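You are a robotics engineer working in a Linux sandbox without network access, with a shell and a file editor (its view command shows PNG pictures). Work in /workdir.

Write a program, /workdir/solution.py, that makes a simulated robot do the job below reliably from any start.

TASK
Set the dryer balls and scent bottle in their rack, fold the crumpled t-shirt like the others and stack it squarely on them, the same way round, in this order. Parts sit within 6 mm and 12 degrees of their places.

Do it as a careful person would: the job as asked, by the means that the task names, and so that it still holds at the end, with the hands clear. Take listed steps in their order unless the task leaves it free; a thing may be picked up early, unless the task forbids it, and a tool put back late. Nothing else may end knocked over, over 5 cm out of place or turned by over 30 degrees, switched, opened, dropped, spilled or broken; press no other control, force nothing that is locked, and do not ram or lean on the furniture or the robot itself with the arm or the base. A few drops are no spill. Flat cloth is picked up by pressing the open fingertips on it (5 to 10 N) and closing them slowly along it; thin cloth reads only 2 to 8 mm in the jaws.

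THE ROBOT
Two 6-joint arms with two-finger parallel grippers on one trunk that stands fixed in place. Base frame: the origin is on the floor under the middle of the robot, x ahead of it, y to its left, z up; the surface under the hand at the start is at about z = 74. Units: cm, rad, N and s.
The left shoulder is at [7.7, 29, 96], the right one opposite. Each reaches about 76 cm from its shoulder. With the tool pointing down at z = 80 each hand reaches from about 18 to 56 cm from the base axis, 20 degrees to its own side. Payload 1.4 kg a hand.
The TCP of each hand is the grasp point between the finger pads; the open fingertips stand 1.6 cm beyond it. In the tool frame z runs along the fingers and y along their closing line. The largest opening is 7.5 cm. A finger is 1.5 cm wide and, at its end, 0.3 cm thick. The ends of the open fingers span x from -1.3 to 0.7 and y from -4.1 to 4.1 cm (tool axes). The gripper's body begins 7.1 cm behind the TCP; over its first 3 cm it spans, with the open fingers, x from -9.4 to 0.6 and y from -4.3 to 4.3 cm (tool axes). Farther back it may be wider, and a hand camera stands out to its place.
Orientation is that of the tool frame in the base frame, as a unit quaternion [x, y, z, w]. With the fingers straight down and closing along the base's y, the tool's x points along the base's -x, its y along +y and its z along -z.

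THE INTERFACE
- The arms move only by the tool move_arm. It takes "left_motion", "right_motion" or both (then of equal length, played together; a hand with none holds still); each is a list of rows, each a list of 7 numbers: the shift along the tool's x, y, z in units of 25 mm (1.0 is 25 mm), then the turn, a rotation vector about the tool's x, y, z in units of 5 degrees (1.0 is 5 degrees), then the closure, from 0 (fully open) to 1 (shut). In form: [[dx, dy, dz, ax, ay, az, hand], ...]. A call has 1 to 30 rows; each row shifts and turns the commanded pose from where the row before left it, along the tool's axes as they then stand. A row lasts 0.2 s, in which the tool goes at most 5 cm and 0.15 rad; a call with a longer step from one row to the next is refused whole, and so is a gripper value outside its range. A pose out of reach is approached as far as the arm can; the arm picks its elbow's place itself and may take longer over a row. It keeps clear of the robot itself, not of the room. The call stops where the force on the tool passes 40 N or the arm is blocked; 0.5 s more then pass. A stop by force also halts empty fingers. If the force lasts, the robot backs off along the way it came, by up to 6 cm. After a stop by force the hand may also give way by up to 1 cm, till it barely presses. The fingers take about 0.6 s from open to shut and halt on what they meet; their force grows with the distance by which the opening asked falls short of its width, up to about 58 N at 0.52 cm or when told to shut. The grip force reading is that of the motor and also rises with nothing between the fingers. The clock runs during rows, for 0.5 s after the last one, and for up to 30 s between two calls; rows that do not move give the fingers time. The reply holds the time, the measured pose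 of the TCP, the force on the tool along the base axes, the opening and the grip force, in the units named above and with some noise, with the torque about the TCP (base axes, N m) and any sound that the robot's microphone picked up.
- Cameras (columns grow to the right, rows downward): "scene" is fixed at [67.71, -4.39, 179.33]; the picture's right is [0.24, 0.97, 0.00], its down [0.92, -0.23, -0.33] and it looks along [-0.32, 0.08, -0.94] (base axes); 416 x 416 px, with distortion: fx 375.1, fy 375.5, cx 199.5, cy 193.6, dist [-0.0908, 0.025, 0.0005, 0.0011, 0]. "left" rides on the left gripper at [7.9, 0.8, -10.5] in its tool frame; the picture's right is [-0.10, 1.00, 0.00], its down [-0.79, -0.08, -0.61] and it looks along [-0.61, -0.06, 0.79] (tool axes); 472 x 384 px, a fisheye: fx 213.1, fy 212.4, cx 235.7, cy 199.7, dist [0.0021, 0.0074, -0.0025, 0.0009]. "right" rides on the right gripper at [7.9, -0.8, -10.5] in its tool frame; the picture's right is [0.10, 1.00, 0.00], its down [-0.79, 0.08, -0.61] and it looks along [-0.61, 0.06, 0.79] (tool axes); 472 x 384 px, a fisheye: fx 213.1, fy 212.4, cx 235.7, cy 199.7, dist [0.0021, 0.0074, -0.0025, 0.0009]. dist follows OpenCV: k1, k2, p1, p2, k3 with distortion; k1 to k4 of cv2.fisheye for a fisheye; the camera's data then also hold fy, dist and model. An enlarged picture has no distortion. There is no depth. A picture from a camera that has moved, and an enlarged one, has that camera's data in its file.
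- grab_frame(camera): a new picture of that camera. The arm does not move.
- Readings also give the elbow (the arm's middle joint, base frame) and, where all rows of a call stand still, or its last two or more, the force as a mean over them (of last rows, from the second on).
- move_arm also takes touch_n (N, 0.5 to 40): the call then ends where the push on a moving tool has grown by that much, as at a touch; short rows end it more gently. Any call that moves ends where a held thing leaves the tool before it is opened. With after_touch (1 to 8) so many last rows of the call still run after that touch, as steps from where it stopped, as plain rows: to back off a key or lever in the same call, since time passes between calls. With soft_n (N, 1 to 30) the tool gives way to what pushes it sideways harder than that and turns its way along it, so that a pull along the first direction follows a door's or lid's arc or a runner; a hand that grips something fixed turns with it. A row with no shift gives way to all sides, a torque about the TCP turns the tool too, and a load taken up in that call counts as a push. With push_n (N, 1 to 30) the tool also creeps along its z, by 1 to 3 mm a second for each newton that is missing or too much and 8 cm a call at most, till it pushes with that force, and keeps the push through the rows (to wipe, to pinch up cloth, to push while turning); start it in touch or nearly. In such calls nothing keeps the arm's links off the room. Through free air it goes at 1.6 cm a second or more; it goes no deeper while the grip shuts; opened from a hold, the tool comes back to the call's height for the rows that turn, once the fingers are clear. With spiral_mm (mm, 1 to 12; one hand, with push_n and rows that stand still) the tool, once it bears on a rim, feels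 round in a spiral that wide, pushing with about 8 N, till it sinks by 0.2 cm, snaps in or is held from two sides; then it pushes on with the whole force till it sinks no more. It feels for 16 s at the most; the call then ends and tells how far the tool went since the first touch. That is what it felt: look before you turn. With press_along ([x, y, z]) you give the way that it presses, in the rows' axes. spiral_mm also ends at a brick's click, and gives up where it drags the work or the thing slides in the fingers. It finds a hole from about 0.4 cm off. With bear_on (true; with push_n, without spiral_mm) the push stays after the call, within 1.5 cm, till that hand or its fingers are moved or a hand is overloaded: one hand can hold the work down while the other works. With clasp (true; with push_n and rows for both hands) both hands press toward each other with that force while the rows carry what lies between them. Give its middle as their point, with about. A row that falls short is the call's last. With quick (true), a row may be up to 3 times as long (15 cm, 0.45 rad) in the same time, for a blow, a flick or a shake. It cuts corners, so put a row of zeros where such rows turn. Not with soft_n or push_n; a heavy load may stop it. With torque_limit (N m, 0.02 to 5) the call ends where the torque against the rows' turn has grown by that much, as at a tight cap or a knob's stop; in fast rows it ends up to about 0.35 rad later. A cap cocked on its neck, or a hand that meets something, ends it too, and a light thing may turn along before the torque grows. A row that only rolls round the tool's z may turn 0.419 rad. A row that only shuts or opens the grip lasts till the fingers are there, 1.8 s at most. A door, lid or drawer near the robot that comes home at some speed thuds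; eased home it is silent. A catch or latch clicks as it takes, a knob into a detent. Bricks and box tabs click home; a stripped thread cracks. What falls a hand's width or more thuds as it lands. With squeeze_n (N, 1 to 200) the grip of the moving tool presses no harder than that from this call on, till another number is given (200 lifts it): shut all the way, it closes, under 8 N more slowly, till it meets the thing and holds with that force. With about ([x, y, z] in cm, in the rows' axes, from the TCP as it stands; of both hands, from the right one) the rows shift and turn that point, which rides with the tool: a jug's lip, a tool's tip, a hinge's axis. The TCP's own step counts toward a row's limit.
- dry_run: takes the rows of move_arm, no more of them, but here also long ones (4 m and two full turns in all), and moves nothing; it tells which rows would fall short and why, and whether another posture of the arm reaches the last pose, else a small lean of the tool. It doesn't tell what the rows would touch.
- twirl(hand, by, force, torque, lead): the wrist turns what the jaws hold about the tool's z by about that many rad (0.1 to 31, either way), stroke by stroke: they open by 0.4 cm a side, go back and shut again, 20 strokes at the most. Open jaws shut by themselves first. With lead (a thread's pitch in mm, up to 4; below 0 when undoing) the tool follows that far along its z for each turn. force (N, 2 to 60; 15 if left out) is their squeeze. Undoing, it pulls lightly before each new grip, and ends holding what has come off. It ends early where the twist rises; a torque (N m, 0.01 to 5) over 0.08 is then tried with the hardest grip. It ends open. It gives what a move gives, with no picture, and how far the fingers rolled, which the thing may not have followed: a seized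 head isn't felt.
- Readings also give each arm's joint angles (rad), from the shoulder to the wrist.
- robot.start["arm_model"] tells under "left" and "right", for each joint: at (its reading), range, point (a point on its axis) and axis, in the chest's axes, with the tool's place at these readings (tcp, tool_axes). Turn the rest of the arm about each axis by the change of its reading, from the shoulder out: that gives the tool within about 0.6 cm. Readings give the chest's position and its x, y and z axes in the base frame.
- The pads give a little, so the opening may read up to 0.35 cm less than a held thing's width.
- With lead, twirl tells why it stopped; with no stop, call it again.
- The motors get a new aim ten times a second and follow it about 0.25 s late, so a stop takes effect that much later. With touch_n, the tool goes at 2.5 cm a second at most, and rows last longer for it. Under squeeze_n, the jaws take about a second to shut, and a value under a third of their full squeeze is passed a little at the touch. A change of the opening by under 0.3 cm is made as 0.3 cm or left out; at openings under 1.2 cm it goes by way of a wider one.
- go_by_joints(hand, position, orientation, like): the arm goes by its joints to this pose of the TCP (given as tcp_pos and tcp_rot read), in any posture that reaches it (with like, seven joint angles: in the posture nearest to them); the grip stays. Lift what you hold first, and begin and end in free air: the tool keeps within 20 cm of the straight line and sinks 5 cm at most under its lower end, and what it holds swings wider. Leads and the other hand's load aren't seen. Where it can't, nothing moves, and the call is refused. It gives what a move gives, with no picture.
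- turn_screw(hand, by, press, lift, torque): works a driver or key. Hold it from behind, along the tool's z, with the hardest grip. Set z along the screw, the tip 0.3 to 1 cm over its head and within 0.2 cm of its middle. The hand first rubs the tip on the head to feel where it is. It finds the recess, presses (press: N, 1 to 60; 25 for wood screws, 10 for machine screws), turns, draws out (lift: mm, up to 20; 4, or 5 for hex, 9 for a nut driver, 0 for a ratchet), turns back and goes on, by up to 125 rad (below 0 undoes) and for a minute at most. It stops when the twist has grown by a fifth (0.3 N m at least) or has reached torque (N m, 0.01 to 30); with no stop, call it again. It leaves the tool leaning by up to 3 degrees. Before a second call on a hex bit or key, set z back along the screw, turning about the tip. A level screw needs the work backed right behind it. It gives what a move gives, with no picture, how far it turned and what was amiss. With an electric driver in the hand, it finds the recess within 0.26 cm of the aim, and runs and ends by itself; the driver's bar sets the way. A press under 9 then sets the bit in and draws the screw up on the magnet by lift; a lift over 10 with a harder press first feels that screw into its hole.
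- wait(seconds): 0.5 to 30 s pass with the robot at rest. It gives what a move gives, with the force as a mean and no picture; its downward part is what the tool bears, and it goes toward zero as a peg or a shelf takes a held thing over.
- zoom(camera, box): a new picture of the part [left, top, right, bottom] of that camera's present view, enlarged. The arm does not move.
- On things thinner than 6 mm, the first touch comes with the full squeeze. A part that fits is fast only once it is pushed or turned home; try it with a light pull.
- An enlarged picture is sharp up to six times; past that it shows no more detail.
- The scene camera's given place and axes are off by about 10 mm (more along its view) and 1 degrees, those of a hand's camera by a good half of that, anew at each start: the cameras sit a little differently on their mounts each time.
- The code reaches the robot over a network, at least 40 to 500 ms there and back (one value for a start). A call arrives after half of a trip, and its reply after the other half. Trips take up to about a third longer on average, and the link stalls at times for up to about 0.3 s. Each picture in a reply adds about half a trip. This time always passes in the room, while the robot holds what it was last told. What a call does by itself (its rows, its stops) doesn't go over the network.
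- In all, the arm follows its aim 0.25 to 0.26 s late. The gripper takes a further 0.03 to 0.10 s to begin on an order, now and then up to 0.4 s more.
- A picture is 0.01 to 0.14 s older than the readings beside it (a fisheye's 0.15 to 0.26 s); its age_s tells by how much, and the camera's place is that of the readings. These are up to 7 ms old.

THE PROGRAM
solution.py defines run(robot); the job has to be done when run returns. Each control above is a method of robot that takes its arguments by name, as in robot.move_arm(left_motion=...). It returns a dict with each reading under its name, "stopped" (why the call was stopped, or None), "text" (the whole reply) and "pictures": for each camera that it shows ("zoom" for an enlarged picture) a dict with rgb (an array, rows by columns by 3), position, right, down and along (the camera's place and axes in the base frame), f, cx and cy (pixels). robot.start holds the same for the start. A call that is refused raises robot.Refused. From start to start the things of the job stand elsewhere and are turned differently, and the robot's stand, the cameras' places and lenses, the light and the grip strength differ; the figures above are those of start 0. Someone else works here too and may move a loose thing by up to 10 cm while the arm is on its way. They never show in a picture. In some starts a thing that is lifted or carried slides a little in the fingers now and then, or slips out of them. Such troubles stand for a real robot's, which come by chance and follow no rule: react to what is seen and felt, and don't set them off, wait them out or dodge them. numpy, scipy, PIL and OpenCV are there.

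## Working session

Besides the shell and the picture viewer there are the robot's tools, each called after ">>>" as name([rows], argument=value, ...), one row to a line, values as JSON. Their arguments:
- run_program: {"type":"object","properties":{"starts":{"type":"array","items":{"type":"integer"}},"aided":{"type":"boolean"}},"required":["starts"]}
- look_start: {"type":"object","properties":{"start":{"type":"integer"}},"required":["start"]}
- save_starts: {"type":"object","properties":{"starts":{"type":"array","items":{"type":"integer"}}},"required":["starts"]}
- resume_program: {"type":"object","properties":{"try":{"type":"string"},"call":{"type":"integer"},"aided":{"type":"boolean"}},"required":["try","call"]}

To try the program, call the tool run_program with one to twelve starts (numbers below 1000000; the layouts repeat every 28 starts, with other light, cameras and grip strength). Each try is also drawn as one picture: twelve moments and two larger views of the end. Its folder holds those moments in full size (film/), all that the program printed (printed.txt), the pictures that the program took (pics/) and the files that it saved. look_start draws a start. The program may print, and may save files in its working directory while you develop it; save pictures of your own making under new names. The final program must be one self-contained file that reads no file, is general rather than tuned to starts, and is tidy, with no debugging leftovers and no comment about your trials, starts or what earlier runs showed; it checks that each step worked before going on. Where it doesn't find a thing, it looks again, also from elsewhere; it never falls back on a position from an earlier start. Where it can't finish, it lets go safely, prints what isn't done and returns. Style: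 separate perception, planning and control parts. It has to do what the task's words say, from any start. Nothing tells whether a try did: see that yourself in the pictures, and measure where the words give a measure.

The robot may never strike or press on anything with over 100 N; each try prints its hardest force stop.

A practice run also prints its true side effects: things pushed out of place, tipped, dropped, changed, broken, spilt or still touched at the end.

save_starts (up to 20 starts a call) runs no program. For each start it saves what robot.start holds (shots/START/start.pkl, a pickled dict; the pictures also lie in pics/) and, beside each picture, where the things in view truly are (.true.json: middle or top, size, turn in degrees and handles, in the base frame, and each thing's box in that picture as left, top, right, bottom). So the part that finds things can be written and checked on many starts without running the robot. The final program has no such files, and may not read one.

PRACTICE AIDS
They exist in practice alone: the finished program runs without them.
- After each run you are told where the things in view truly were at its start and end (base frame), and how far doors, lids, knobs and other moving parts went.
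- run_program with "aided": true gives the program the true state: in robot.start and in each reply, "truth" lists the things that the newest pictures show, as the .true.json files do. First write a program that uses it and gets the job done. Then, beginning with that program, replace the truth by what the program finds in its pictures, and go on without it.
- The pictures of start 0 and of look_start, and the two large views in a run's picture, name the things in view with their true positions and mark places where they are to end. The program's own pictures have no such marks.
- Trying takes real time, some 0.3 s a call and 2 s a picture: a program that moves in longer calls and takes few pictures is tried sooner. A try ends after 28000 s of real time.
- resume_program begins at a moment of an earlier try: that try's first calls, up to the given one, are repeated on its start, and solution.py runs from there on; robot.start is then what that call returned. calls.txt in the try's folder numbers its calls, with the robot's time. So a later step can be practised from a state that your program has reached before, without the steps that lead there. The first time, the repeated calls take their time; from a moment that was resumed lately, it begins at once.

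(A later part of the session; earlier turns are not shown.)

```bash
cd /workdir && ls && wc -l src/* dev/*.py && cat src/a_head.py
```

```text
__pycache__
dev
pics
runs
shots
solution.py
src
start0
view
   198 src/a_head.py
   447 src/b_see.py
   151 src/d_plan.py
    90 src/f_control.py
   358 src/g_job.py
     6 src/z_run.py
    44 dev/cam.py
    10 dev/d1.py
     8 dev/ed.py
    24 dev/kin.py
    21 dev/lay.py
    33 dev/lib.py
    15 dev/m.py
    24 dev/mock.py
    23 dev/show.py
    25 dev/spy.py
    12 dev/t1.py
    25 dev/t2.py
    24 dev/t3.py
     7 dev/t4.py
     9 dev/t5.py
    22 dev/t6.py
    15 dev/t7.py
    14 dev/t8.py
    14 dev/t9.py
    39 dev/t_tip.py
    12 dev/v.py
    35 dev/x1.py
    12 dev/x_arc.py
    33 dev/x_balls.py
   150 dev/x_base.py
    21 dev/x_half2.py
    23 dev/x_half3.py
    20 dev/x_lay2.py
    11 dev/x_side.py
    24 dev/x_strip.py
  1999 total
"""Rack the dryer balls and the scent bottle, fold the t-shirt and stack it on the pile.

The file has five parts: geometry, perception, planning, control and the job itself.
Lengths are in cm and angles in degrees, in the robot's base frame, unless a name says otherwise.
"""
import itertools
import math
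import re
from collections import namedtuple

import cv2
import numpy as np
from scipy import ndimage
from scipy.optimize import least_squares
from scipy.spatial.transform import Rotation

SIDE = {"left": 1.0, "right": -1.0}
OTHER = {"left": "right", "right": "left"}
TABLE_Z = 74.0

BALL_RADIUS = 2.6
BALL_Z = TABLE_Z + BALL_RADIUS
SEATED_BALL_Z = TABLE_Z + 3.5
BOTTLE_RADIUS, BOTTLE_HEIGHT = 1.2, 6.4
CAP_RADIUS, CAP_FOOT = 0.9, 4.6

RACK_SIZE = (13.2, 24.4)
RACK_Z = TABLE_Z + 1.8
SEATS = np.array([(u, v) for v in (-8.8, -2.1, 4.6) for u in (-3.4, 3.4)])
SEAT_RADIUS = 2.0
SOCKET = np.array([0.0, 10.2])
SOCKET_RADIUS, SOCKET_DEPTH = 1.35, 1.3

PILE_SIZE = (22.9, 18.9)
PILE_Z = TABLE_Z + 4.2


class Trouble(Exception):
    """A step did not work out."""


# ----------------------------------------------------------------------------------------------
# Geometry
# ----------------------------------------------------------------------------------------------

def unit(angle):
    return np.array([math.cos(math.radians(angle)), math.sin(math.radians(angle))])


def angle_of(vector):
    return math.degrees(math.atan2(vector[1], vector[0]))


def wrap(angle, period=360.0):
    return (angle + period / 2) % period - period / 2


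def length(vector):
    return np.linalg.norm(vector, axis=-1)


def first(items):
    return items[0]


def last(items):
    return items[-1]


def at(xy, z):
    """Points of the plane, raised to the height z."""
    xy = np.asarray(xy, float)[..., :2]
    return np.concatenate([xy, np.broadcast_to(z, xy.shape[:-1])[..., None]], axis=-1)


class Frame:
    """A place and a heading on the table."""

    def __init__(self, origin, heading):
        self.origin, self.heading = np.array(origin[:2], float), float(heading)
        self.axes = np.array([unit(heading), unit(heading + 90)])

    def world(self, local):
        return self.origin + np.asarray(local, float) @ self.axes

    def local(self, world):
        return (np.asarray(world, float)[..., :2] - self.origin) @ self.axes.T

    def distance(self, world, size):
        """Signed distance of points from the rectangle of this size round the origin."""
        beyond = np.abs(self.local(world)) - np.array(size) / 2
        return length(np.maximum(beyond, 0)) + np.minimum(beyond.max(axis=-1), 0)


def turn_about(vector):
    """The rotation matrix of a rotation vector in rad."""
    return cv2.Rodrigues(np.asarray(vector, float))[0]


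def attitude(yaw, lean=(0.0, 0.0)):
    """A hand pointing down, closing along yaw + 90, its fingers leaning toward the vector lean."""
    c, s = unit(yaw)
    upright = np.array([[-c, -s, 0.0], [-s, c, 0.0], [0.0, 0.0, -1.0]])
    return turn_about(np.radians([lean[1], -lean[0], 0.0])) @ upright


def yaw_and_lean(rot):
    """The inverse of attitude."""
    fingers = rot[:, 2]
    lean = unit(angle_of(fingers)) * math.degrees(math.acos(min(1.0, max(-1.0, -fingers[2]))))
    upright = turn_about(np.radians([-lean[1], lean[0], 0.0])) @ rot
    return angle_of(-upright[:, 0]), lean


Pose = namedtuple("Pose", "pos rot")

JOINT_LOW = (-2.583, -1.536, 0.5, -1.536, 0.035, -2.059)
JOINT_HIGH = (3.019, 2.059, 3.054, 1.536, 3.107, 2.059)
UPPER_ARM, FOREARM, WRIST_LINK, ELBOW_BEND = 26.4, 25.225, 7.4, 0.2402
WRIST = np.array([-4.4, 0.0, -16.63])
FINGERTIP = np.array([-0.3, 0.0, 1.6])
WRIST_LEAST_X = 25.0


def arm_base(hand):
    return np.array([6.0, 30.0 * SIDE[hand]])


def bearing(hand, point):
    return angle_of(np.asarray(point)[:2] - arm_base(hand))


def stretch(hand, point):
    """How far a point lies from the arm's upright axis."""
    return length(np.asarray(point)[..., :2] - arm_base(hand))


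def joints(hand, pose):
    """The joint angles (rad) that give this pose, or None if it is too far."""
    side = SIDE[hand]
    wx, wy, wz = (pose.pos + pose.rot @ WRIST - (6.0, 30.0 * side, 96.0)).tolist()
    swing = math.atan2(wy, wx)
    c, s = math.cos(swing), math.sin(swing)
    (xx, yx, zx), (xy, yy, zy), (_, _, zz) = pose.rot.tolist()
    pitch = math.atan2(zx * c + zy * s, zz) % (2 * math.pi)
    out = math.hypot(wx, wy) - 2.0 - WRIST_LINK * math.sin(pitch)
    up = wz - WRIST_LINK * math.cos(pitch)
    cosine = (out ** 2 + up ** 2 - UPPER_ARM ** 2 - FOREARM ** 2) / (2 * UPPER_ARM * FOREARM)
    if abs(cosine) >= 1:
        return None
    bend = math.acos(cosine)
    shoulder = math.atan2(out, up) - math.atan2(FOREARM * math.sin(bend), UPPER_ARM + FOREARM * cosine)
    elbow = bend + ELBOW_BEND
    sway = math.asin(max(-1.0, min(1.0, zy * c - zx * s)))
    roll = math.atan2(xy * c - xx * s, yy * c - yx * s)
    return -side * swing, shoulder, elbow, pitch - shoulder - elbow, math.pi / 2 + side * sway, -side * roll


def reachable(hand, pose, margin=0.06):
    """Whether the arm can take this pose, clear of its joints' ends and of the trunk."""
    angles = joints(hand, pose)
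    if angles is None or not all(lo + margin < q < hi - margin for lo, q, hi in zip(JOINT_LOW, angles, JOINT_HIGH)):
        return False
    wrist = pose.pos + pose.rot @ WRIST
    return wrist[0] + max(0.0, abs(wrist[1]) - 45.0) > WRIST_LEAST_X + 20 * (margin - 0.06)


HAND_BALLS = np.array([  # x, y, z in the tool frame and radius of the balls that stand in for a hand
    (-1.5, 0.0, -3.5, 2.0), (-1.5, -3.0, -8.5, 2.2), (-1.5, 3.0, -8.5, 2.2), (-7.2, -2.2, -8.8, 2.2),
    (-7.2, 2.2, -8.8, 2.2), (-4.4, 0.0, -11.0, 4.6), (-4.4, 0.0, -16.6, 5.0), (8.2, 0.0, -10.8, 2.0),
    (3.5, 0.0, -13.5, 1.2)])


def hand_balls(pose):
    return pose.pos + HAND_BALLS[:, :3] @ pose.rot.T, HAND_BALLS[:, 3]


def arm_balls(hand, pose):
    """Centres and radii of balls that cover the hand and the forearm."""
    centres, radii = hand_balls(pose)
    angles = joints(hand, pose)
    if angles is None:
        return centres, radii
    swing, shoulder, elbow, wrist = angles[:4]
    out = at(unit(math.degrees(-SIDE[hand] * swing)), 0.0)
    up = np.array([0.0, 0.0, 1.0])
    joint = at(arm_base(hand), 96.0) + 2.0 * out + UPPER_ARM * (math.sin(shoulder) * out + math.cos(shoulder) * up)
    pitch = shoulder + elbow + wrist
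    end = pose.pos + pose.rot @ WRIST - WRIST_LINK * (math.sin(pitch) * out + math.cos(pitch) * up)
    return np.vstack([centres, np.linspace(joint, end, 5)]), np.append(radii, [4.5] * 5)


def arm_gap(left, right):
    """The free space between the two arms at these poses."""
    (a, ra), (b, rb) = arm_balls("left", left), arm_balls("right", right)
    return (length(a[:, None] - b) - ra[:, None] - rb).min()
```

```bash
cd /workdir && cat src/b_see.py
```

```text
# ----------------------------------------------------------------------------------------------
# Perception
# ----------------------------------------------------------------------------------------------

FINGER_APEX = np.array([0.6, 3.94, 1.6])
LEVEL_AXES = np.array([(0.0, 1.0, 0.0), (-0.835, 0.0, -0.55), (-0.55, 0.0, 0.835)])
LEVEL_F = 400.0


def ramp(values, zero, one):
    return np.clip((values - zero) / (one - zero), 0.0, 1.0)


def peak_index(values):
    return np.unravel_index(values.argmax(), values.shape)


def tones(rgb):
    """Log brightness, warmth (red over blue) and greenness (green over red)."""
    logs = np.log(rgb.astype(np.float32) + 4)
    return np.stack([logs.mean(axis=-1), logs[..., 0] - logs[..., 2], logs[..., 1] - logs[..., 0]], axis=-1)


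class View:
    """A picture with its camera. Tones are counted from those of the bare table."""

    def __init__(self, picture, wood=(0.0, 0.0, 0.0)):
        self.tone = tones(np.asarray(picture["rgb"])) - np.float32(wood)
        self.lit = np.asarray(picture["rgb"]).max(axis=-1) > 6
        self.position = np.array(picture["position"], float)
        self.axes = np.array([picture["right"], picture["down"], picture["along"]], float)
        self.focal = np.array([picture["f"], picture.get("fy", picture["f"])], float)
        self.centre = np.array([picture["cx"], picture["cy"]], float)
        self.dist, self.fisheye = picture.get("dist"), picture.get("model") == "fisheye"
        self.tool, self.opening, self.screens = None, 0.0, []

    def pixels(self, points):
        x, y, z = np.moveaxis((np.asarray(points, float) - self.position) @ self.axes.T, -1, 0)
        k = self.dist
        if self.fisheye:
            r = np.maximum(np.hypot(x, y), 1e-9)
            t = np.arctan2(r, z)
            scale = t * np.polyval([k[3], k[2], k[1], k[0], 1.0], t * t) / r
            x, y = x * scale, y * scale
        else:
            x, y = x / np.maximum(z, 1e-3), y / np.maximum(z, 1e-3)
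            if k is not None:
                r2 = x * x + y * y
                gain = np.polyval([k[4], k[1], k[0], 1.0], r2)
                x, y = (x * gain + 2 * k[2] * x * y + k[3] * (r2 + 2 * x * x),
                        y * gain + k[2] * (r2 + 2 * y * y) + 2 * k[3] * x * y)
        return np.stack([x, y], axis=-1) * self.focal + self.centre

    def tone_at(self, points):
        """The tones at a 2-D array of points."""
        uv = self.pixels(points).astype(np.float32)
        return cv2.remap(self.tone, uv, None, cv2.INTER_LINEAR, borderMode=cv2.BORDER_REPLICATE)

    def sees(self, points):
        """Whether each point is in plain view."""
        uv = np.round(np.clip(self.pixels(points), -1, self.lit.shape[::-1])).astype(int)
        seen = np.pad(self.lit, (0, 1))[uv[..., 1], uv[..., 0]]
        rays = points - self.position
        reach = length(rays)
        if self.fisheye:
            seen &= rays @ self.axes[2] > 0.48 * reach
        if self.tool is not None:
            seen &= ~self._behind_own_hand(rays)
        for centre, radius in self.screens:
            along = rays @ (centre - self.position) / reach
            seen &= (length(centre - self.position) ** 2 - along ** 2 > radius ** 2) | (along < 0) | (along > reach)
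        return seen

    def _behind_own_hand(self, rays):
        def levelled(tool_rays):
            x, y, z = np.moveaxis(tool_rays @ LEVEL_AXES.T, -1, 0)
            return LEVEL_F * x / np.maximum(z, 1e-3), LEVEL_F * y / np.maximum(z, 1e-3)

        u, v = levelled(rays @ self.tool.rot)
        camera = (self.position - self.tool.pos) @ self.tool.rot
        hidden = np.zeros(u.shape, bool)
        for side in (-1, 1):
            apex = np.array([FINGER_APEX[0], side * (FINGER_APEX[1] - 3.75 + self.opening / 2), FINGER_APEX[2]])
            apex_u, apex_v = levelled(apex - camera)
            out, down = side * (u - apex_u), v - apex_v
            hidden |= (down > 170) | ((down > -8) & (out > -13) & (out < 12 + np.maximum(0.7 * down, 1.3 * down - 35)))
        return hidden

    def onto(self, ray, z):
        return self.position + ray * (z - self.position[2]) / ray[2]


class Plan:
    """The view from straight above of a level plane; the arrays are indexed by x, then y."""

    def __init__(self, view, centre, half, z, step):
        count = np.ceil(np.broadcast_to(half, 2) / step).astype(int)
        self.step, self.origin = step, np.asarray(centre, float)[:2] - count * step
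        self.xy = self.place(np.moveaxis(np.indices(2 * count + 1), 0, -1))
        self.seen = view.sees(at(self.xy, z))
        self.light, self.warm, self.green = np.moveaxis(view.tone_at(at(self.xy, z)), -1, 0)

    def place(self, index):
        return self.origin + np.asarray(index) * self.step

    def read(self, values, xy):
        """Values of an array of this plan at any places."""
        index = np.moveaxis((np.asarray(xy) - self.origin) / self.step, -1, 0)
        flat = ndimage.map_coordinates(np.float32(values), index.reshape(2, -1), order=1)
        return flat.reshape(index.shape[1:])

    def ring_mean(self, values, inner, outer, known=None):
        """The mean of the known values in a ring round each cell, and the known share of that ring."""
        reach = int(outer / self.step) + 1
        radius = self.step * np.hypot(*np.mgrid[-reach:reach + 1, -reach:reach + 1])
        kernel = ramp(radius, outer + self.step / 2, outer - self.step / 2)
        if inner > 0:
            kernel *= ramp(radius, inner - self.step / 2, inner + self.step / 2)
        kernel = np.float32(kernel / kernel.sum())
        known = np.float32(self.seen if known is None else known)
        share = cv2.filter2D(known, -1, kernel, borderType=cv2.BORDER_CONSTANT)
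        total = cv2.filter2D(np.float32(values) * known, -1, kernel, borderType=cv2.BORDER_CONSTANT)
        return total / np.maximum(share, 1e-3), share

    def peaks(self, values, least, apart):
        """The places of the local maxima, the highest first."""
        found, values = [], values.copy()
        while values.max() > least:
            found.append(self.place(peak_index(values)))
            values[length(self.xy - found[-1]) < apart] = least
        return found

    def teal(self):
        return ramp(self.green, 0.24, 0.48)

    def yellow(self):
        return ramp(self.warm, 0.3, 0.6) * ramp(self.light, -0.3, 0.0) * ramp(self.green, -0.1, 0.0)

    def neutral(self):
        return ramp(self.warm, -0.08, -0.24) * ramp(self.green, 0.42, 0.28)

    def white(self):
        return self.neutral() * ramp(self.light, -0.45, -0.05)

    def wooden(self):
        return ramp(np.abs(self.warm), 0.3, 0.15) * ramp(np.abs(self.green), 0.2, 0.1) * ramp(self.light, -0.6, -0.35)


def wood_tone(view):
    """The tones of the bare table, which fills most of the stretch ahead of the robot."""
    plan = Plan(view, (50.0, np.clip(view.position[1], -20, 15)), (17.0, 28.0), TABLE_Z, 1.0)
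    tone = np.stack([plan.light, plan.warm, plan.green], axis=-1)[plan.seen & (plan.green < 0.15)]
    return np.median(tone[tone[:, 1] > np.percentile(tone[:, 1], 25)], axis=0)


def mount_error(view, tool):
    """How far a hand's camera sits from its given place (tool axes), told by the open fingertips."""
    across, down = np.meshgrid(np.arange(-200, 200) / LEVEL_F, np.arange(-100, 220) / LEVEL_F)
    rays = np.stack([across, down, np.ones_like(down)], axis=-1) @ LEVEL_AXES
    tone = cv2.GaussianBlur(view.tone_at(view.position + rays @ tool.rot.T), (0, 0), 1)
    band = tone[200:260].reshape(-1, 3)
    tone -= np.median(band[band[:, 0] < np.percentile(band[:, 0], 25)], axis=0)
    background = np.maximum(ramp(tone[..., 0], 0.35, 0.75), ramp(length(tone[..., 1:]), 0.09, 0.32))
    wedge = np.zeros((141, 141), np.uint8)
    cv2.fillPoly(wedge, [np.array([(-2, 0), (-5, 18), (-4, 60), (-1, 90), (60, 82), (33, 52), (3, 0)]) + 70], 1)
    inside = np.float32(wedge - cv2.erode(wedge, np.ones((9, 9), np.uint8)))
    outside = np.float32(cv2.dilate(wedge, np.ones((9, 9), np.uint8)) - wedge)
    inside[112:], outside[112:] = 0, 0
    kernel = outside / outside.sum() - inside / inside.sum()
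    one = cv2.filter2D(np.float32(background), -1, kernel[:, ::-1].copy())[30:170, :160]
    two = cv2.filter2D(np.float32(background), -1, kernel)[30:170, 240:]
    rows = np.arange(140)
    score = one.max(axis=1)[:, None] + two.max(axis=1) - 0.002 * (rows[:, None] - rows) ** 2
    i, j = peak_index(score)
    a, b = rays[30 + i, one[i].argmax()], rays[30 + j, 240 + two[j].argmax()]
    camera = FINGER_APEX * (1, 0, 1) - (a + b) * FINGER_APEX[1] / (b[1] - a[1])
    return camera - (view.position - tool.pos) @ tool.rot


Table = namedtuple("Table", "near far right left")


def find_table(view):
    """The table's edges; one that is out of view is put where the view ends."""
    plan = Plan(view, (52.0, -12.0), (45.0, 80.0), TABLE_Z, 0.25)
    top = np.maximum(plan.wooden(), np.maximum(plan.teal() * (plan.xy[..., 1] < 20), plan.yellow()))

    def span(profile, places):
        gain = np.concatenate([[0.0], np.cumsum(profile - 0.5)])
        end = np.argmax(gain - np.minimum.accumulate(gain))
        return places[np.argmin(gain[:end + 1])], places[end - 1]

    def share(axis, wanted):
        known = plan.seen & wanted
        return (top * known).sum(axis=axis) / np.maximum(known.sum(axis=axis), 1)

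    near, far = span(share(1, np.abs(plan.xy[..., 1] + 5) < 28), plan.xy[:, 0, 0])
    right, left = span(share(0, np.abs(plan.xy[..., 0] - (near + far) / 2) < 26), plan.xy[0, :, 1])
    return Table(*map(float, (near, far, right, left)))


def on_table(table, xy, margin=0.0):
    x, y = np.moveaxis(np.asarray(xy)[..., :2], -1, 0)
    return (x > table.near + margin) & (x < table.far - margin) & (y < table.left - max(margin, 0.0))


def outline_ball(view, guess):
    """Fits a ball's outline near a guess. Gives the ray to its middle, its distance and the share of good outline."""
    distance = length(guess - view.position)
    ray = (guess - view.position) / distance
    across = np.cross(ray, view.axes[1])
    across /= length(across)
    axes = np.array([across, np.cross(ray, across)])
    expected = math.tan(math.asin(min(0.9, BALL_RADIUS / distance)))
    spokes = np.array([unit(a) for a in range(0, 360, 8)])
    radii = expected * np.linspace(0.5, 1.5, 51)
    points = view.position + distance * (ray + radii[:, None, None] * (spokes @ axes))
    tone, seen = ndimage.gaussian_filter1d(view.tone_at(points), 1.3, axis=0, order=1), view.sees(points)
    edge = np.maximum(tone[..., 1], 0) + np.maximum(-0.5 * tone[..., 0], 0) + np.maximum(tone[..., 2], 0)
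    edge *= ndimage.minimum_filter1d(seen, 5, axis=0)
    usable = edge.max(axis=0) > 0.012
    if usable.sum() < 12:
        return ray, distance, 0.0
    rim = (radii[edge.argmax(axis=0), None] * spokes)[usable] / expected
    fit = least_squares(lambda c: np.append(length(rim - c[:2]) - c[2], 0.3 * (c[2] - 1)), (0.0, 0.0, 1.0),
                        loss="cauchy", f_scale=0.03)
    ray = ray + expected * fit.x[:2] @ axes
    good = (np.abs(fit.fun[:-1]) < 0.07).sum() / len(spokes) * (abs(fit.x[2] - 1) < 0.22)
    return ray / length(ray), BALL_RADIUS / math.sin(math.atan(expected * fit.x[2])), good


def find_balls(view, table, centre, half):
    """The places of the balls within a window."""
    plan = Plan(view, centre, np.add(half, 4.5), BALL_Z, 0.3)
    white = plan.white()
    core, share = plan.ring_mean(white, 0.0, 2.0)
    score = (core - 0.8 * plan.ring_mean(white, 3.4, 4.2)[0]) * (share > 0.6) * on_table(table, plan.xy, -2.0)
    balls = []
    for xy in plan.peaks(score * (np.abs(plan.xy - centre[:2]) < half).all(axis=-1), 0.3, 4.0):
        ray, _, good = outline_ball(view, at(xy, BALL_Z))
        place = view.onto(ray, BALL_Z)[:2]
        if good > 0.5 and all(length(place - other) > 3.5 for other in balls):
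            balls.append(place)
    return balls


def hole_map(plan, radius):
    """How much each cell looks like the middle of a hole of this radius, from 0 to 1."""
    known = plan.seen & ~ndimage.binary_dilation(np.maximum(plan.white() * (plan.light > -0.1), plan.teal()) > 0.3, iterations=2)
    inside, share = plan.ring_mean(plan.light, radius - 0.45, radius, known)
    outside, other = plan.ring_mean(plan.light, radius, radius + 0.45, known)
    return np.tanh(np.maximum(outside - inside, 0) / 0.2) * ramp(np.minimum(share, other), 0.2, 0.7)


def border(size, count):
    """Points spread evenly along the sides of a rectangle round the origin."""
    steps = np.linspace(-0.8, 0.8, count)
    return np.array([p for s in steps for p in ((s, 1), (s, -1), (1, s), (-1, s))]) * np.array(size) / 2


def find_rack(view, centre, half, headings, step=0.25):
    """The rack's frame, matched by its holes, its seated balls and its outline, and the match from 0 to 1."""
    plan = Plan(view, centre, np.add(half, 17.0), RACK_Z, step)
    raised = Plan(view, centre, np.add(half, 17.0), SEATED_BALL_Z, step)
    white = raised.white()
    filled = np.maximum(raised.ring_mean(white, 0.0, 2.5)[0] - raised.ring_mean(white, 2.9, 3.6)[0], 0)
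    seat, socket = (cv2.GaussianBlur(np.float32(values), (0, 0), 0.3 / step) / 9 for values in (
        np.maximum(hole_map(plan, SEAT_RADIUS), 0.6 * filled), hole_map(plan, SOCKET_RADIUS)))
    shade = np.float32(np.where(plan.seen & (plan.white() < 0.5), ramp(plan.light, -0.05, -0.22), 0.5))
    terms = [(seat, spot) for spot in SEATS] + [(socket, SOCKET)]
    for margin, values in ((-1.6, 0.012 * shade), (3.6, -0.012 * shade)):
        terms += [(values, spot) for spot in border(np.add(RACK_SIZE, margin), 5)]
    rim = int(17.0 / step)
    size, fits = np.array(seat.shape) - 2 * rim, []
    for heading in headings:
        shifts = rim + np.round(Frame((0, 0), heading).world([spot for _, spot in terms]) / step).astype(int)
        total = sum(values[i:i + size[0], j:j + size[1]] for (values, _), (i, j) in zip(terms, shifts))
        fits.append((float(total.max()), Frame(plan.place(np.add(peak_index(total), rim)), heading)))
    return max(fits, key=first)[::-1]


DARKER, WHITER, GREYER, UNLIKE = (7.0, 0.0, 0.0), (-1.5, 5.0, 0.0), (2.0, 3.0, 5.0), (0.0, 0.0, 0.0)


def edge(points, tangents, outward, cue):
    """Rows of point, tangent, outward direction and cue: how the inside differs in tone from the outside."""
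    return np.stack(np.broadcast_arrays(*map(np.float64, (points, tangents, outward, cue))), axis=1)


def circle_edge(centre, radius, angles, cue, axes=np.eye(3)):
    spokes, tangents = (np.array([unit(a + turn) for a in angles]) @ axes[:2] for turn in (0, 90))
    return edge(centre + radius * spokes, tangents, spokes, cue)


def ball_edge(view, centre):
    axes = np.linalg.svd([centre - view.position])[2][1:]
    radius = BALL_RADIUS / math.sqrt(1 - (BALL_RADIUS / length(centre - view.position)) ** 2)
    return circle_edge(centre, radius, range(0, 360, 15), WHITER, axes)


def rack_edges(view, rack, filled):
    """The edges of the rack, with balls in the filled seats."""
    edges = [circle_edge(at(rack.world(SOCKET), RACK_Z), SOCKET_RADIUS, range(0, 360, 20), DARKER)]
    for place, full in zip(rack.world(SEATS), filled):
        edges.append(ball_edge(view, at(place, SEATED_BALL_Z)) if full else
                     circle_edge(at(place, RACK_Z), SEAT_RADIUS, range(0, 360, 24), DARKER))
    rim = border(RACK_SIZE, 7)
    outward = np.trunc(rim / RACK_SIZE * 2.01) @ rack.axes
    edges.append(edge(at(rack.world(rim), RACK_Z), at(outward[:, ::-1] * (1, -1), 0), at(outward, 0), UNLIKE))
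    return np.concatenate(edges)


def bottle_edges(view, foot):
    """The outline of an upright bottle."""
    up, away = np.array([0.0, 0.0, 1.0]), angle_of(foot - view.position)
    edges = [circle_edge(foot + BOTTLE_HEIGHT * up, CAP_RADIUS, away + np.arange(-90, 91, 15), GREYER),
             circle_edge(foot + CAP_FOOT * up, CAP_RADIUS, away + np.arange(130, 231, 25), UNLIKE),
             circle_edge(foot, BOTTLE_RADIUS, away + np.arange(120, 241, 20), UNLIKE)]
    for side in (at(unit(away - 90), 0), at(unit(away + 90), 0)):
        edges.append(edge(foot + CAP_RADIUS * side + np.outer((5.0, 5.5, 6.0), up), up, side, GREYER))
        edges.append(edge(foot + BOTTLE_RADIUS * side + np.outer(np.linspace(0.3, 3.5, 7), up), up, side, UNLIKE))
    return np.concatenate(edges)


def fit_edges(view, edges, pivot, spread, widest=0.6):
    """Fits a model's edges to the picture, by a shift and a turn (rad) about the pivot of the given spread.

    Gives where the pivot truly is, the turn as a matrix, and the match from 0 to 1."""
    points, tangents, outward, cues = np.moveaxis(edges, 1, 0)
    normals = np.cross(tangents, points - view.position)
    normals *= (np.sign((normals * outward).sum(axis=1)) / length(normals))[:, None]
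    random = np.random.default_rng(0)
    best, scatter = np.zeros(6), np.diag(np.square(spread))
    for count, gap in zip((2500, 2000) + 6 * (700,), np.geomspace(widest, 0.14, 8)):
        seen = view.sees(pivot + best[:3] + (points - pivot) @ turn_about(best[3:]).T)
        if seen.sum() < 8:
            return pivot, np.eye(3), 0.0
        tries = random.multivariate_normal(best, scatter, count)
        turns = Rotation.from_rotvec(tries[:, 3:]).as_matrix().transpose(0, 2, 1)
        inner, outer = (view.tone_at(pivot + tries[:, None, :3] + (points + side * normals - pivot)[seen] @ turns)
                        for side in (-gap, gap))
        contrast = np.where(cues[seen].any(axis=1), ((outer - inner) * cues[seen]).sum(axis=2),
                            3.0 * length(outer - inner))
        match = np.tanh(contrast).mean(axis=1)
        order = np.argsort(0.006 * ((tries / spread) ** 2).sum(axis=1) - match)
        elite = tries[order[:30]]
        best, scatter = elite[:10].mean(axis=0), 1.6 * np.cov(elite.T)
    return pivot + best[:3], turn_about(best[3:]), float(match[order[0]])


def filled_seats(view, rack):
    """For each seat: whether a ball sits in it."""
    plan = Plan(view, rack.origin, 16.0, SEATED_BALL_Z, 0.3)
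    return plan.read(plan.ring_mean(plan.white(), 0.0, 1.6)[0], rack.world(SEATS)) > 0.6


def bottle_map(view, centre, half, floor, step):
    """A plan, and how much each of its cells looks like the place of an upright bottle standing at floor."""
    top = Plan(view, centre, half, floor + BOTTLE_HEIGHT, step)
    grey = top.neutral() * ramp(top.light, 0.25, -0.05)
    cap, share = top.ring_mean(grey, 0.0, CAP_RADIUS)
    cap -= top.ring_mean(grey, CAP_RADIUS + 0.1, CAP_RADIUS + 1.0)[0]
    body = 0.0
    for height in (0.6, 4.0):
        plan = Plan(view, centre, half, floor + height, step)
        around = cv2.medianBlur(np.uint8(np.clip(plan.light * 60 + 150, 0, 255)), int(4.5 / step) * 2 + 1)
        odd = np.maximum.reduce([ramp((around - 150.0) / 60 - plan.light, 0.08, 0.3), plan.neutral(),
                                 ramp(plan.green, -0.05, -0.14)]) * (1 - plan.teal())
        body += plan.ring_mean(odd, 0.0, BOTTLE_RADIUS)[0]
        body -= plan.ring_mean(odd, BOTTLE_RADIUS + 0.1, BOTTLE_RADIUS + 1.0)[0]
    return top, np.sqrt(np.maximum(cap, 0) * np.maximum(body / 2, 0)) * (share > 0.7)


def find_bottle(view, centre, half, allowed=lambda xy: True, floor=TABLE_Z):
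    """The likely places of the upright bottle's foot, the best first, each with its match from 0 to 1."""
    plan, likeness = bottle_map(view, centre, half, floor, 0.15 if np.max(half) < 15 else 0.25)
    places = plan.peaks(likeness * allowed(plan.xy), 0.15, 3.0)[:6]
    return [(at(place, floor), float(plan.read(likeness, place))) for place in places]


def fit_bottle(view, foot, spread=0.6):
    """The place of the bottle's foot near a guess, and the match."""
    waist = np.array([0.0, 0.0, 4.0])
    place, _, match = fit_edges(view, bottle_edges(view, foot), foot + waist, 3 * (spread,) + (0.04, 0.04, 0.001), 0.3)
    return place - waist, match


def fit_ball(view, centre):
    """The place of a ball's middle near a guess, and the match."""
    place, _, match = fit_edges(view, ball_edge(view, centre), centre, (0.9, 0.9, 0.9, 0.001, 0.001, 0.001))
    return place, match


def fit_rack(view, rack, filled, spot, origin):
    """The way from the point origin to a spot on the rack's top, as it truly runs, and the match."""
    place, turn, match = fit_edges(view, rack_edges(view, rack, filled), at(rack.world(spot), RACK_Z),
                                   (1.2, 1.2, 0.9, 0.06, 0.06, 0.06))
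    return (place - origin) @ turn, match


def cloth_mask(plan):
    mask = np.uint8(np.maximum(plan.teal(), plan.yellow() * ndimage.binary_fill_holes(plan.teal() > 0.5)) > 0.5)
    return cv2.morphologyEx(mask, cv2.MORPH_OPEN, np.ones((3, 3), np.uint8)) > 0


class Eyes:
    """Takes the pictures and corrects them for the cameras' errors."""

    def __init__(self, robot, arms):
        self.robot, self.arms = robot, arms
        self.offset = np.zeros(3)
        self.scene_camera = View(robot.start["pictures"]["scene"])
        self.wood = {name: wood_tone(View(robot.start["pictures"][name])) for name in ("scene", *SIDE)}
        self.mount_errors = {hand: [mount_error(View(robot.start["pictures"][hand]), arms.pose(hand))] for hand in SIDE}

    def _arm_screens(self, hands):
        return [ball for hand in hands for ball in zip(*arm_balls(hand, self.arms.pose(hand)))]

    def _scene_view(self, picture):
        view = View(picture, self.wood["scene"])
        view.position += self.offset
        view.screens = self._arm_screens(SIDE)
        keep(view, self.wood['scene'])  #D
        return view

    def scene(self):
        return self._scene_view(self.robot.grab_frame(camera="scene")["pictures"]["scene"])

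    def zoom(self, centre, half):
        """The scene camera's enlarged view of a round patch of the table."""
        rim = at(np.array([unit(a) for a in range(0, 360, 30)]) * half + centre[:2], TABLE_Z + 2) - self.offset
        pixels, most = self.scene_camera.pixels(rim), min(self.scene_camera.lit.shape) - 1
        side = int(min(np.ptp(pixels, axis=0).max(), most))
        left, top = np.clip((pixels.min(axis=0) + pixels.max(axis=0) - side) / 2, 0, most - side).astype(int).tolist()
        return self._scene_view(self.robot.zoom(camera="scene", box=[left, top, left + side, top + side])["pictures"]["zoom"])

    def hand(self, hand):
        view = View(self.robot.grab_frame(camera=hand)["pictures"][hand], self.wood[hand])
        tool, opening = self.arms.pose(hand), self.arms.opening(hand)
        if opening > 7.4 and len(self.mount_errors[hand]) < 5:
            self.mount_errors[hand].append(mount_error(view, tool))
        view.position += tool.rot @ np.median(self.mount_errors[hand], axis=0)
        view.tool, view.opening, view.screens = tool, opening, self._arm_screens([OTHER[hand]])
        keep(view, self.wood[hand])  #D
        return view
```

```bash
cd /workdir && cat src/d_plan.py src/f_control.py
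```

```text
# ----------------------------------------------------------------------------------------------
# Planning
# ----------------------------------------------------------------------------------------------

SAFE_Z = 87.5
EXTRA_LEANS = sorted(range(-56, 104, 2), key=abs)
TILTS = sorted(range(-40, 52, 4), key=abs)
BALL_HOLD = np.array([-0.3, 0.0, 0.3])
BOTTLE_HOLD, BOTTLE_WAIST = np.array([-0.3, 0.0, 0.0]), 4.0
FINGER_POINTS = np.array([(-1.1, 1.4), (0.5, 1.4), (0.4, -0.5), (-2.6, -0.5), (0.4, -2.5), (-2.0, -2.5), (-4.5, -2.5),
                          (0.4, -5.0), (-3.2, -5.0), (-7.0, -5.0)])

Grip = namedtuple("Grip", "score pose tilt")


def shifted(pose, shift):
    return Pose(pose.pos + shift, pose.rot)


def raised(pose, height):
    return shifted(pose, (0.0, 0.0, height))


def solve(hand, point, yaw=None, lean=(0.0, 0.0), hold=(0.0, 0.0, 0.0), margin=0.06):
    """The pose that brings the tool's point hold to a place, with as much more lean as the arm needs, or None."""
    point, heading = np.asarray(point, float), bearing(hand, point)
    for extra in EXTRA_LEANS:
        rot = attitude(heading if yaw is None else yaw, lean + extra * unit(heading))
        pose = Pose(point - rot @ hold, rot)
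        if reachable(hand, pose, margin):
            return pose
    return None


def blend(hand, start, end, shares, polar=False):
    """Poses between two poses, turning the way that the wrist can; with polar, on an arc round the arm's axis."""
    (yaw, lean), (end_yaw, end_lean) = yaw_and_lean(start.rot), yaw_and_lean(end.rot)
    heading, end_heading = bearing(hand, start.pos), bearing(hand, end.pos)
    turn = wrap(end_heading - heading) + wrap(end_yaw - end_heading) - wrap(yaw - heading)
    poses = []
    for share in shares:
        point = start.pos + share * (end.pos - start.pos)
        if polar:
            out = (1 - share) * stretch(hand, start.pos) + share * stretch(hand, end.pos)
            point[:2] = arm_base(hand) + out * unit(heading + share * wrap(end_heading - heading))
        poses.append(solve(hand, point, yaw + share * turn, lean + share * (end_lean - lean), margin=0.03))
        if poses[-1] is None:
            raise Trouble(f"the {hand} arm cannot reach {np.round(point)}")
    return poses


def rows_between(poses):
    """The shifts and turns of move_arm that lead through the poses."""
    return np.array([np.append((b.pos - a.pos) @ a.rot / 2.5, Rotation.from_matrix(a.rot.T @ b.rot).as_rotvec(degrees=True) / 5)
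                     for a, b in zip(poses, poses[1:])])


def weave(starts, paths, step):
    """For each hand its pose at every row; the hands pass the poses of their paths together."""
    tracks = {hand: [starts[hand]] for hand in paths}
    for ends in zip(*paths.values()):
        count = 1
        while True:
            shares = np.arange(1, count + 1) / count
            legs = {hand: blend(hand, tracks[hand][-1], end, shares) for hand, end in zip(paths, ends)}
            rows = np.vstack([rows_between(tracks[hand][-1:] + leg) for hand, leg in legs.items()])
            excess = max(length(rows[:, :3]).max() * 2.5 / step, length(rows[:, 3:]).max() * 5 / 8.2)
            if excess <= 1:
                break
            count = max(count + 1, int(count * min(excess, 2.0 if count > 1 else 60.0)))
            if count > 90:
                raise Trouble("no smooth way for the arm")
        for hand, leg in legs.items():
            tracks[hand] += leg
    return tracks


def route(hand, start, end, height=SAFE_Z):
    """A path that rises clear of the things on the table, swings round the arm's axis and comes down."""
    above_start, above_end = (raised(pose, max(0.0, height - pose.pos[2])) for pose in (start, end))
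    return [above_start] + blend(hand, above_start, above_end, (0.25, 0.5, 0.75, 1.0), polar=True) + [end]


def park_pose(hand):
    return Pose(np.array([20.0, 57.0 * SIDE[hand], 96.0]), attitude(60.0 * SIDE[hand]))


def lookout(hand, point, distance=15.0):
    """A pose from which the hand's camera has a free view round a point."""
    for extra in range(0, 30, 3):
        pose = solve(hand, point, hold=(3.0, 0.0, distance + extra), margin=0.1)
        if pose is not None and pose.pos[2] > SAFE_Z - 1:
            return pose
    return solve(hand, at(arm_base(hand) + 50 * unit(bearing(hand, point)), 98.0), lean=30 * unit(bearing(hand, point)))


def posts(places, top, radius):
    """Upright obstacles with round tops, as rows of x, y, the height of the top's centre and the radius."""
    places = np.reshape(places, (-1, 2))
    return np.column_stack([places, np.full(len(places), top - radius), np.full(len(places), radius)])


def clearance(pose, opening, obstacles):
    """The least gap between the hand and the obstacles or, but for the fingers, the table."""
    fingers = np.vstack([np.insert(FINGER_POINTS, 1, side * (opening / 2 + 0.25), axis=1) for side in (-1, 1)])
    body, body_radii = (values[1:] for values in hand_balls(pose))
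    points = np.vstack([pose.pos + fingers @ pose.rot.T, body])
    radii = np.append(np.full(len(fingers), 0.3), body_radii + 0.5)
    gaps = np.hypot(length(points[:, None, :2] - obstacles[:, :2]), np.maximum(points[:, 2:] - obstacles[:, 2], 0))
    return min((gaps - radii[:, None] - obstacles[:, 3]).min(initial=9.0), (body[:, 2] - body_radii).min() - TABLE_Z)


def grip_poses(hand, point, hold, yaws, tilts, rise=7.0):
    """For each yaw, the pose with the first of these tilts about the closing line that the arm reaches with ease."""
    out = at(unit(bearing(hand, point)), 0.0)
    for yaw in yaws:
        for tilt in tilts:
            rot = attitude(yaw, tilt * unit(yaw))
            pose = Pose(point - rot @ hold, rot)
            if all(reachable(hand, shifted(pose, s)) for s in (out - (0, 0, 1), -out, (0, 0, rise))):
                yield pose, yaw, tilt
                break


def best_grip(hand, point, hold, opening, obstacles, tilts=TILTS):
    """The grip at a point that keeps best clear of the obstacles, with little tilt and roll, or None."""
    heading = bearing(hand, point)
    grips = [Grip(min(clearance(pose, opening, obstacles), 1.6) - 0.02 * abs(tilt) - 0.003 * abs(yaw - heading), pose, tilt)
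             for pose, yaw, tilt in grip_poses(hand, point, hold, heading + np.arange(-100, 101, 10), tilts)]
    return max(grips, key=first, default=None)


def bottle_grips(hand, source, target, obstacles):
    """The score and the two grips, of equal tilt, that take the bottle from one foot point to another, or None."""
    pairs = []
    for tilt in TILTS:
        take, put = (best_grip(hand, foot + (0, 0, BOTTLE_WAIST), BOTTLE_HOLD, opening, obstacles, [tilt])
                     for foot, opening in ((source, 6.0), (target, 4.0)))
        if take and put:
            pairs.append((min(take.score, put.score), take, put))
    return max(pairs, key=first, default=None)


def relay_spots(table, obstacles):
    """Free places on the table that both hands reach, the best first."""
    spots = np.moveaxis(np.mgrid[max(table.near + 7, 30):56:2, -20:21:2], 0, -1).reshape(-1, 2)
    room = (length(spots[:, None] - obstacles[:, :2]) - obstacles[:, 3]).min(axis=1)
    cost = np.maximum(np.maximum(stretch("left", spots), stretch("right", spots)), 44) - 4 * np.minimum(room, 8)
    return spots[np.argsort(cost)][:40]


# ----------------------------------------------------------------------------------------------
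# Control
# ----------------------------------------------------------------------------------------------

FULL_OPENING = 7.5


class Arms:
    """Moves the hands. The rows of move_arm are relative, so it keeps track of the commanded poses."""

    def __init__(self, robot):
        self.robot, self.reading = robot, robot.start
        self.aim = {hand: self.pose(hand) for hand in SIDE}
        self.closure = {hand: 0.0 for hand in SIDE}
        self.unsure = set(SIDE)

    def pose(self, hand):
        return Pose(np.array(self.reading[hand + "_tcp_pos"]), Rotation.from_quat(self.reading[hand + "_tcp_rot"]).as_matrix())

    def opening(self, hand):
        return self.reading[hand + "_opening"]

    def _send(self, rows, **options):
        motions = {hand + "_motion": [[*map(float, row), self.closure[hand]] for row in rows[hand]] for hand in rows}
        self.reading = self.robot.move_arm(**motions, **options)
        if self.reading["stopped"] or "push_n" in options:
            log('   !! STOP', self.reading["stopped"], {h: self.pose(h).pos for h in rows})  #D
            self.aim.update({hand: self.pose(hand) for hand in rows})
            self.unsure.update(rows)

    def _short_row(self):
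        """The number of the row that fell short of its pose in the last call, or None."""
        notes = [value for name, value in self.reading.items() if "out of reach" in name]
        if notes: log('   !! SHORT', {k: v for k, v in self.reading.items() if "out of reach" in k}, {h: self.pose(h).pos for h in SIDE})  #D
        return min((int(number) for note in notes for number in re.findall(r"\d+", note)[:1]), default=None)

    def move(self, paths, step=4.5):
        """Leads the hands along their paths, in step with each other."""
        tracks = weave(self.aim, paths, step)
        for start in range(0, min(map(len, tracks.values())) - 1, 30):
            parts = {hand: track[start:start + 31] for hand, track in tracks.items()}
            self._send({hand: rows_between(part) for hand, part in parts.items()})
            if self.reading["stopped"]:
                raise Trouble("the arm was " + self.reading["stopped"])
            short = self._short_row()
            self.aim.update({hand: part[min(short or 30, len(part) - 1)] for hand, part in parts.items()})
            if short:
                self.unsure.update(parts)
                raise Trouble("the arm fell short of a pose")

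    def shift(self, shifts, step=3.0):
        self.move({hand: [shifted(self.aim[hand], shift)] for hand, shift in shifts.items()}, step)

    def travel(self, goals, height=SAFE_Z):
        self.move({hand: route(hand, self.aim[hand], goal, height) for hand, goal in goals.items()})

    def settle(self, places, tolerance=0.3, tries=3, axes=(1, 1, 1)):
        """Moves the command on till the soft arms have truly brought their TCPs to the places."""
        for _ in range(tries):
            errors = {hand: (place - self.pose(hand).pos) * axes for hand, place in places.items()}
            errors = {hand: error for hand, error in errors.items() if length(error) > tolerance}
            if errors:
                self.shift({hand: error * min(1.0, 4.0 / length(error)) for hand, error in errors.items()})

    def set_opening(self, hands, opening, **options):
        self.closure.update({hand: round(1 - opening / FULL_OPENING, 3) for hand in hands})
        self._send({hand: np.zeros((1, 6)) for hand in hands}, **options)

    def shut(self, hands, force):
        self.set_opening(hands, 0.0, squeeze_n=force)

    def feel_in(self, hand, push, spiral):
        """Presses down and feels round in a spiral till the held thing sinks."""
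        down = (-self.aim[hand].rot[2]).tolist()
        self._send({hand: np.zeros((4, 6))}, push_n=push, spiral_mm=spiral, press_along=down)

    def park(self, hands=tuple(SIDE)):
        """Takes the hands out of the way and out of the scene camera's view, and opens them."""
        away = [hand for hand in hands if length(self.aim[hand].pos - park_pose(hand).pos) > 0.5]
        if away:
            self.travel({hand: park_pose(hand) for hand in away})
        for hand in self.unsure & set(hands):
            pose = park_pose(hand)
            self.reading = self.robot.go_by_joints(hand=hand, position=pose.pos.tolist(),
                                                   orientation=Rotation.from_matrix(pose.rot).as_quat().tolist(),
                                                   like=list(self.reading[hand + "_joint angles"]))
            self.aim[hand] = pose
            self.unsure.discard(hand)
```

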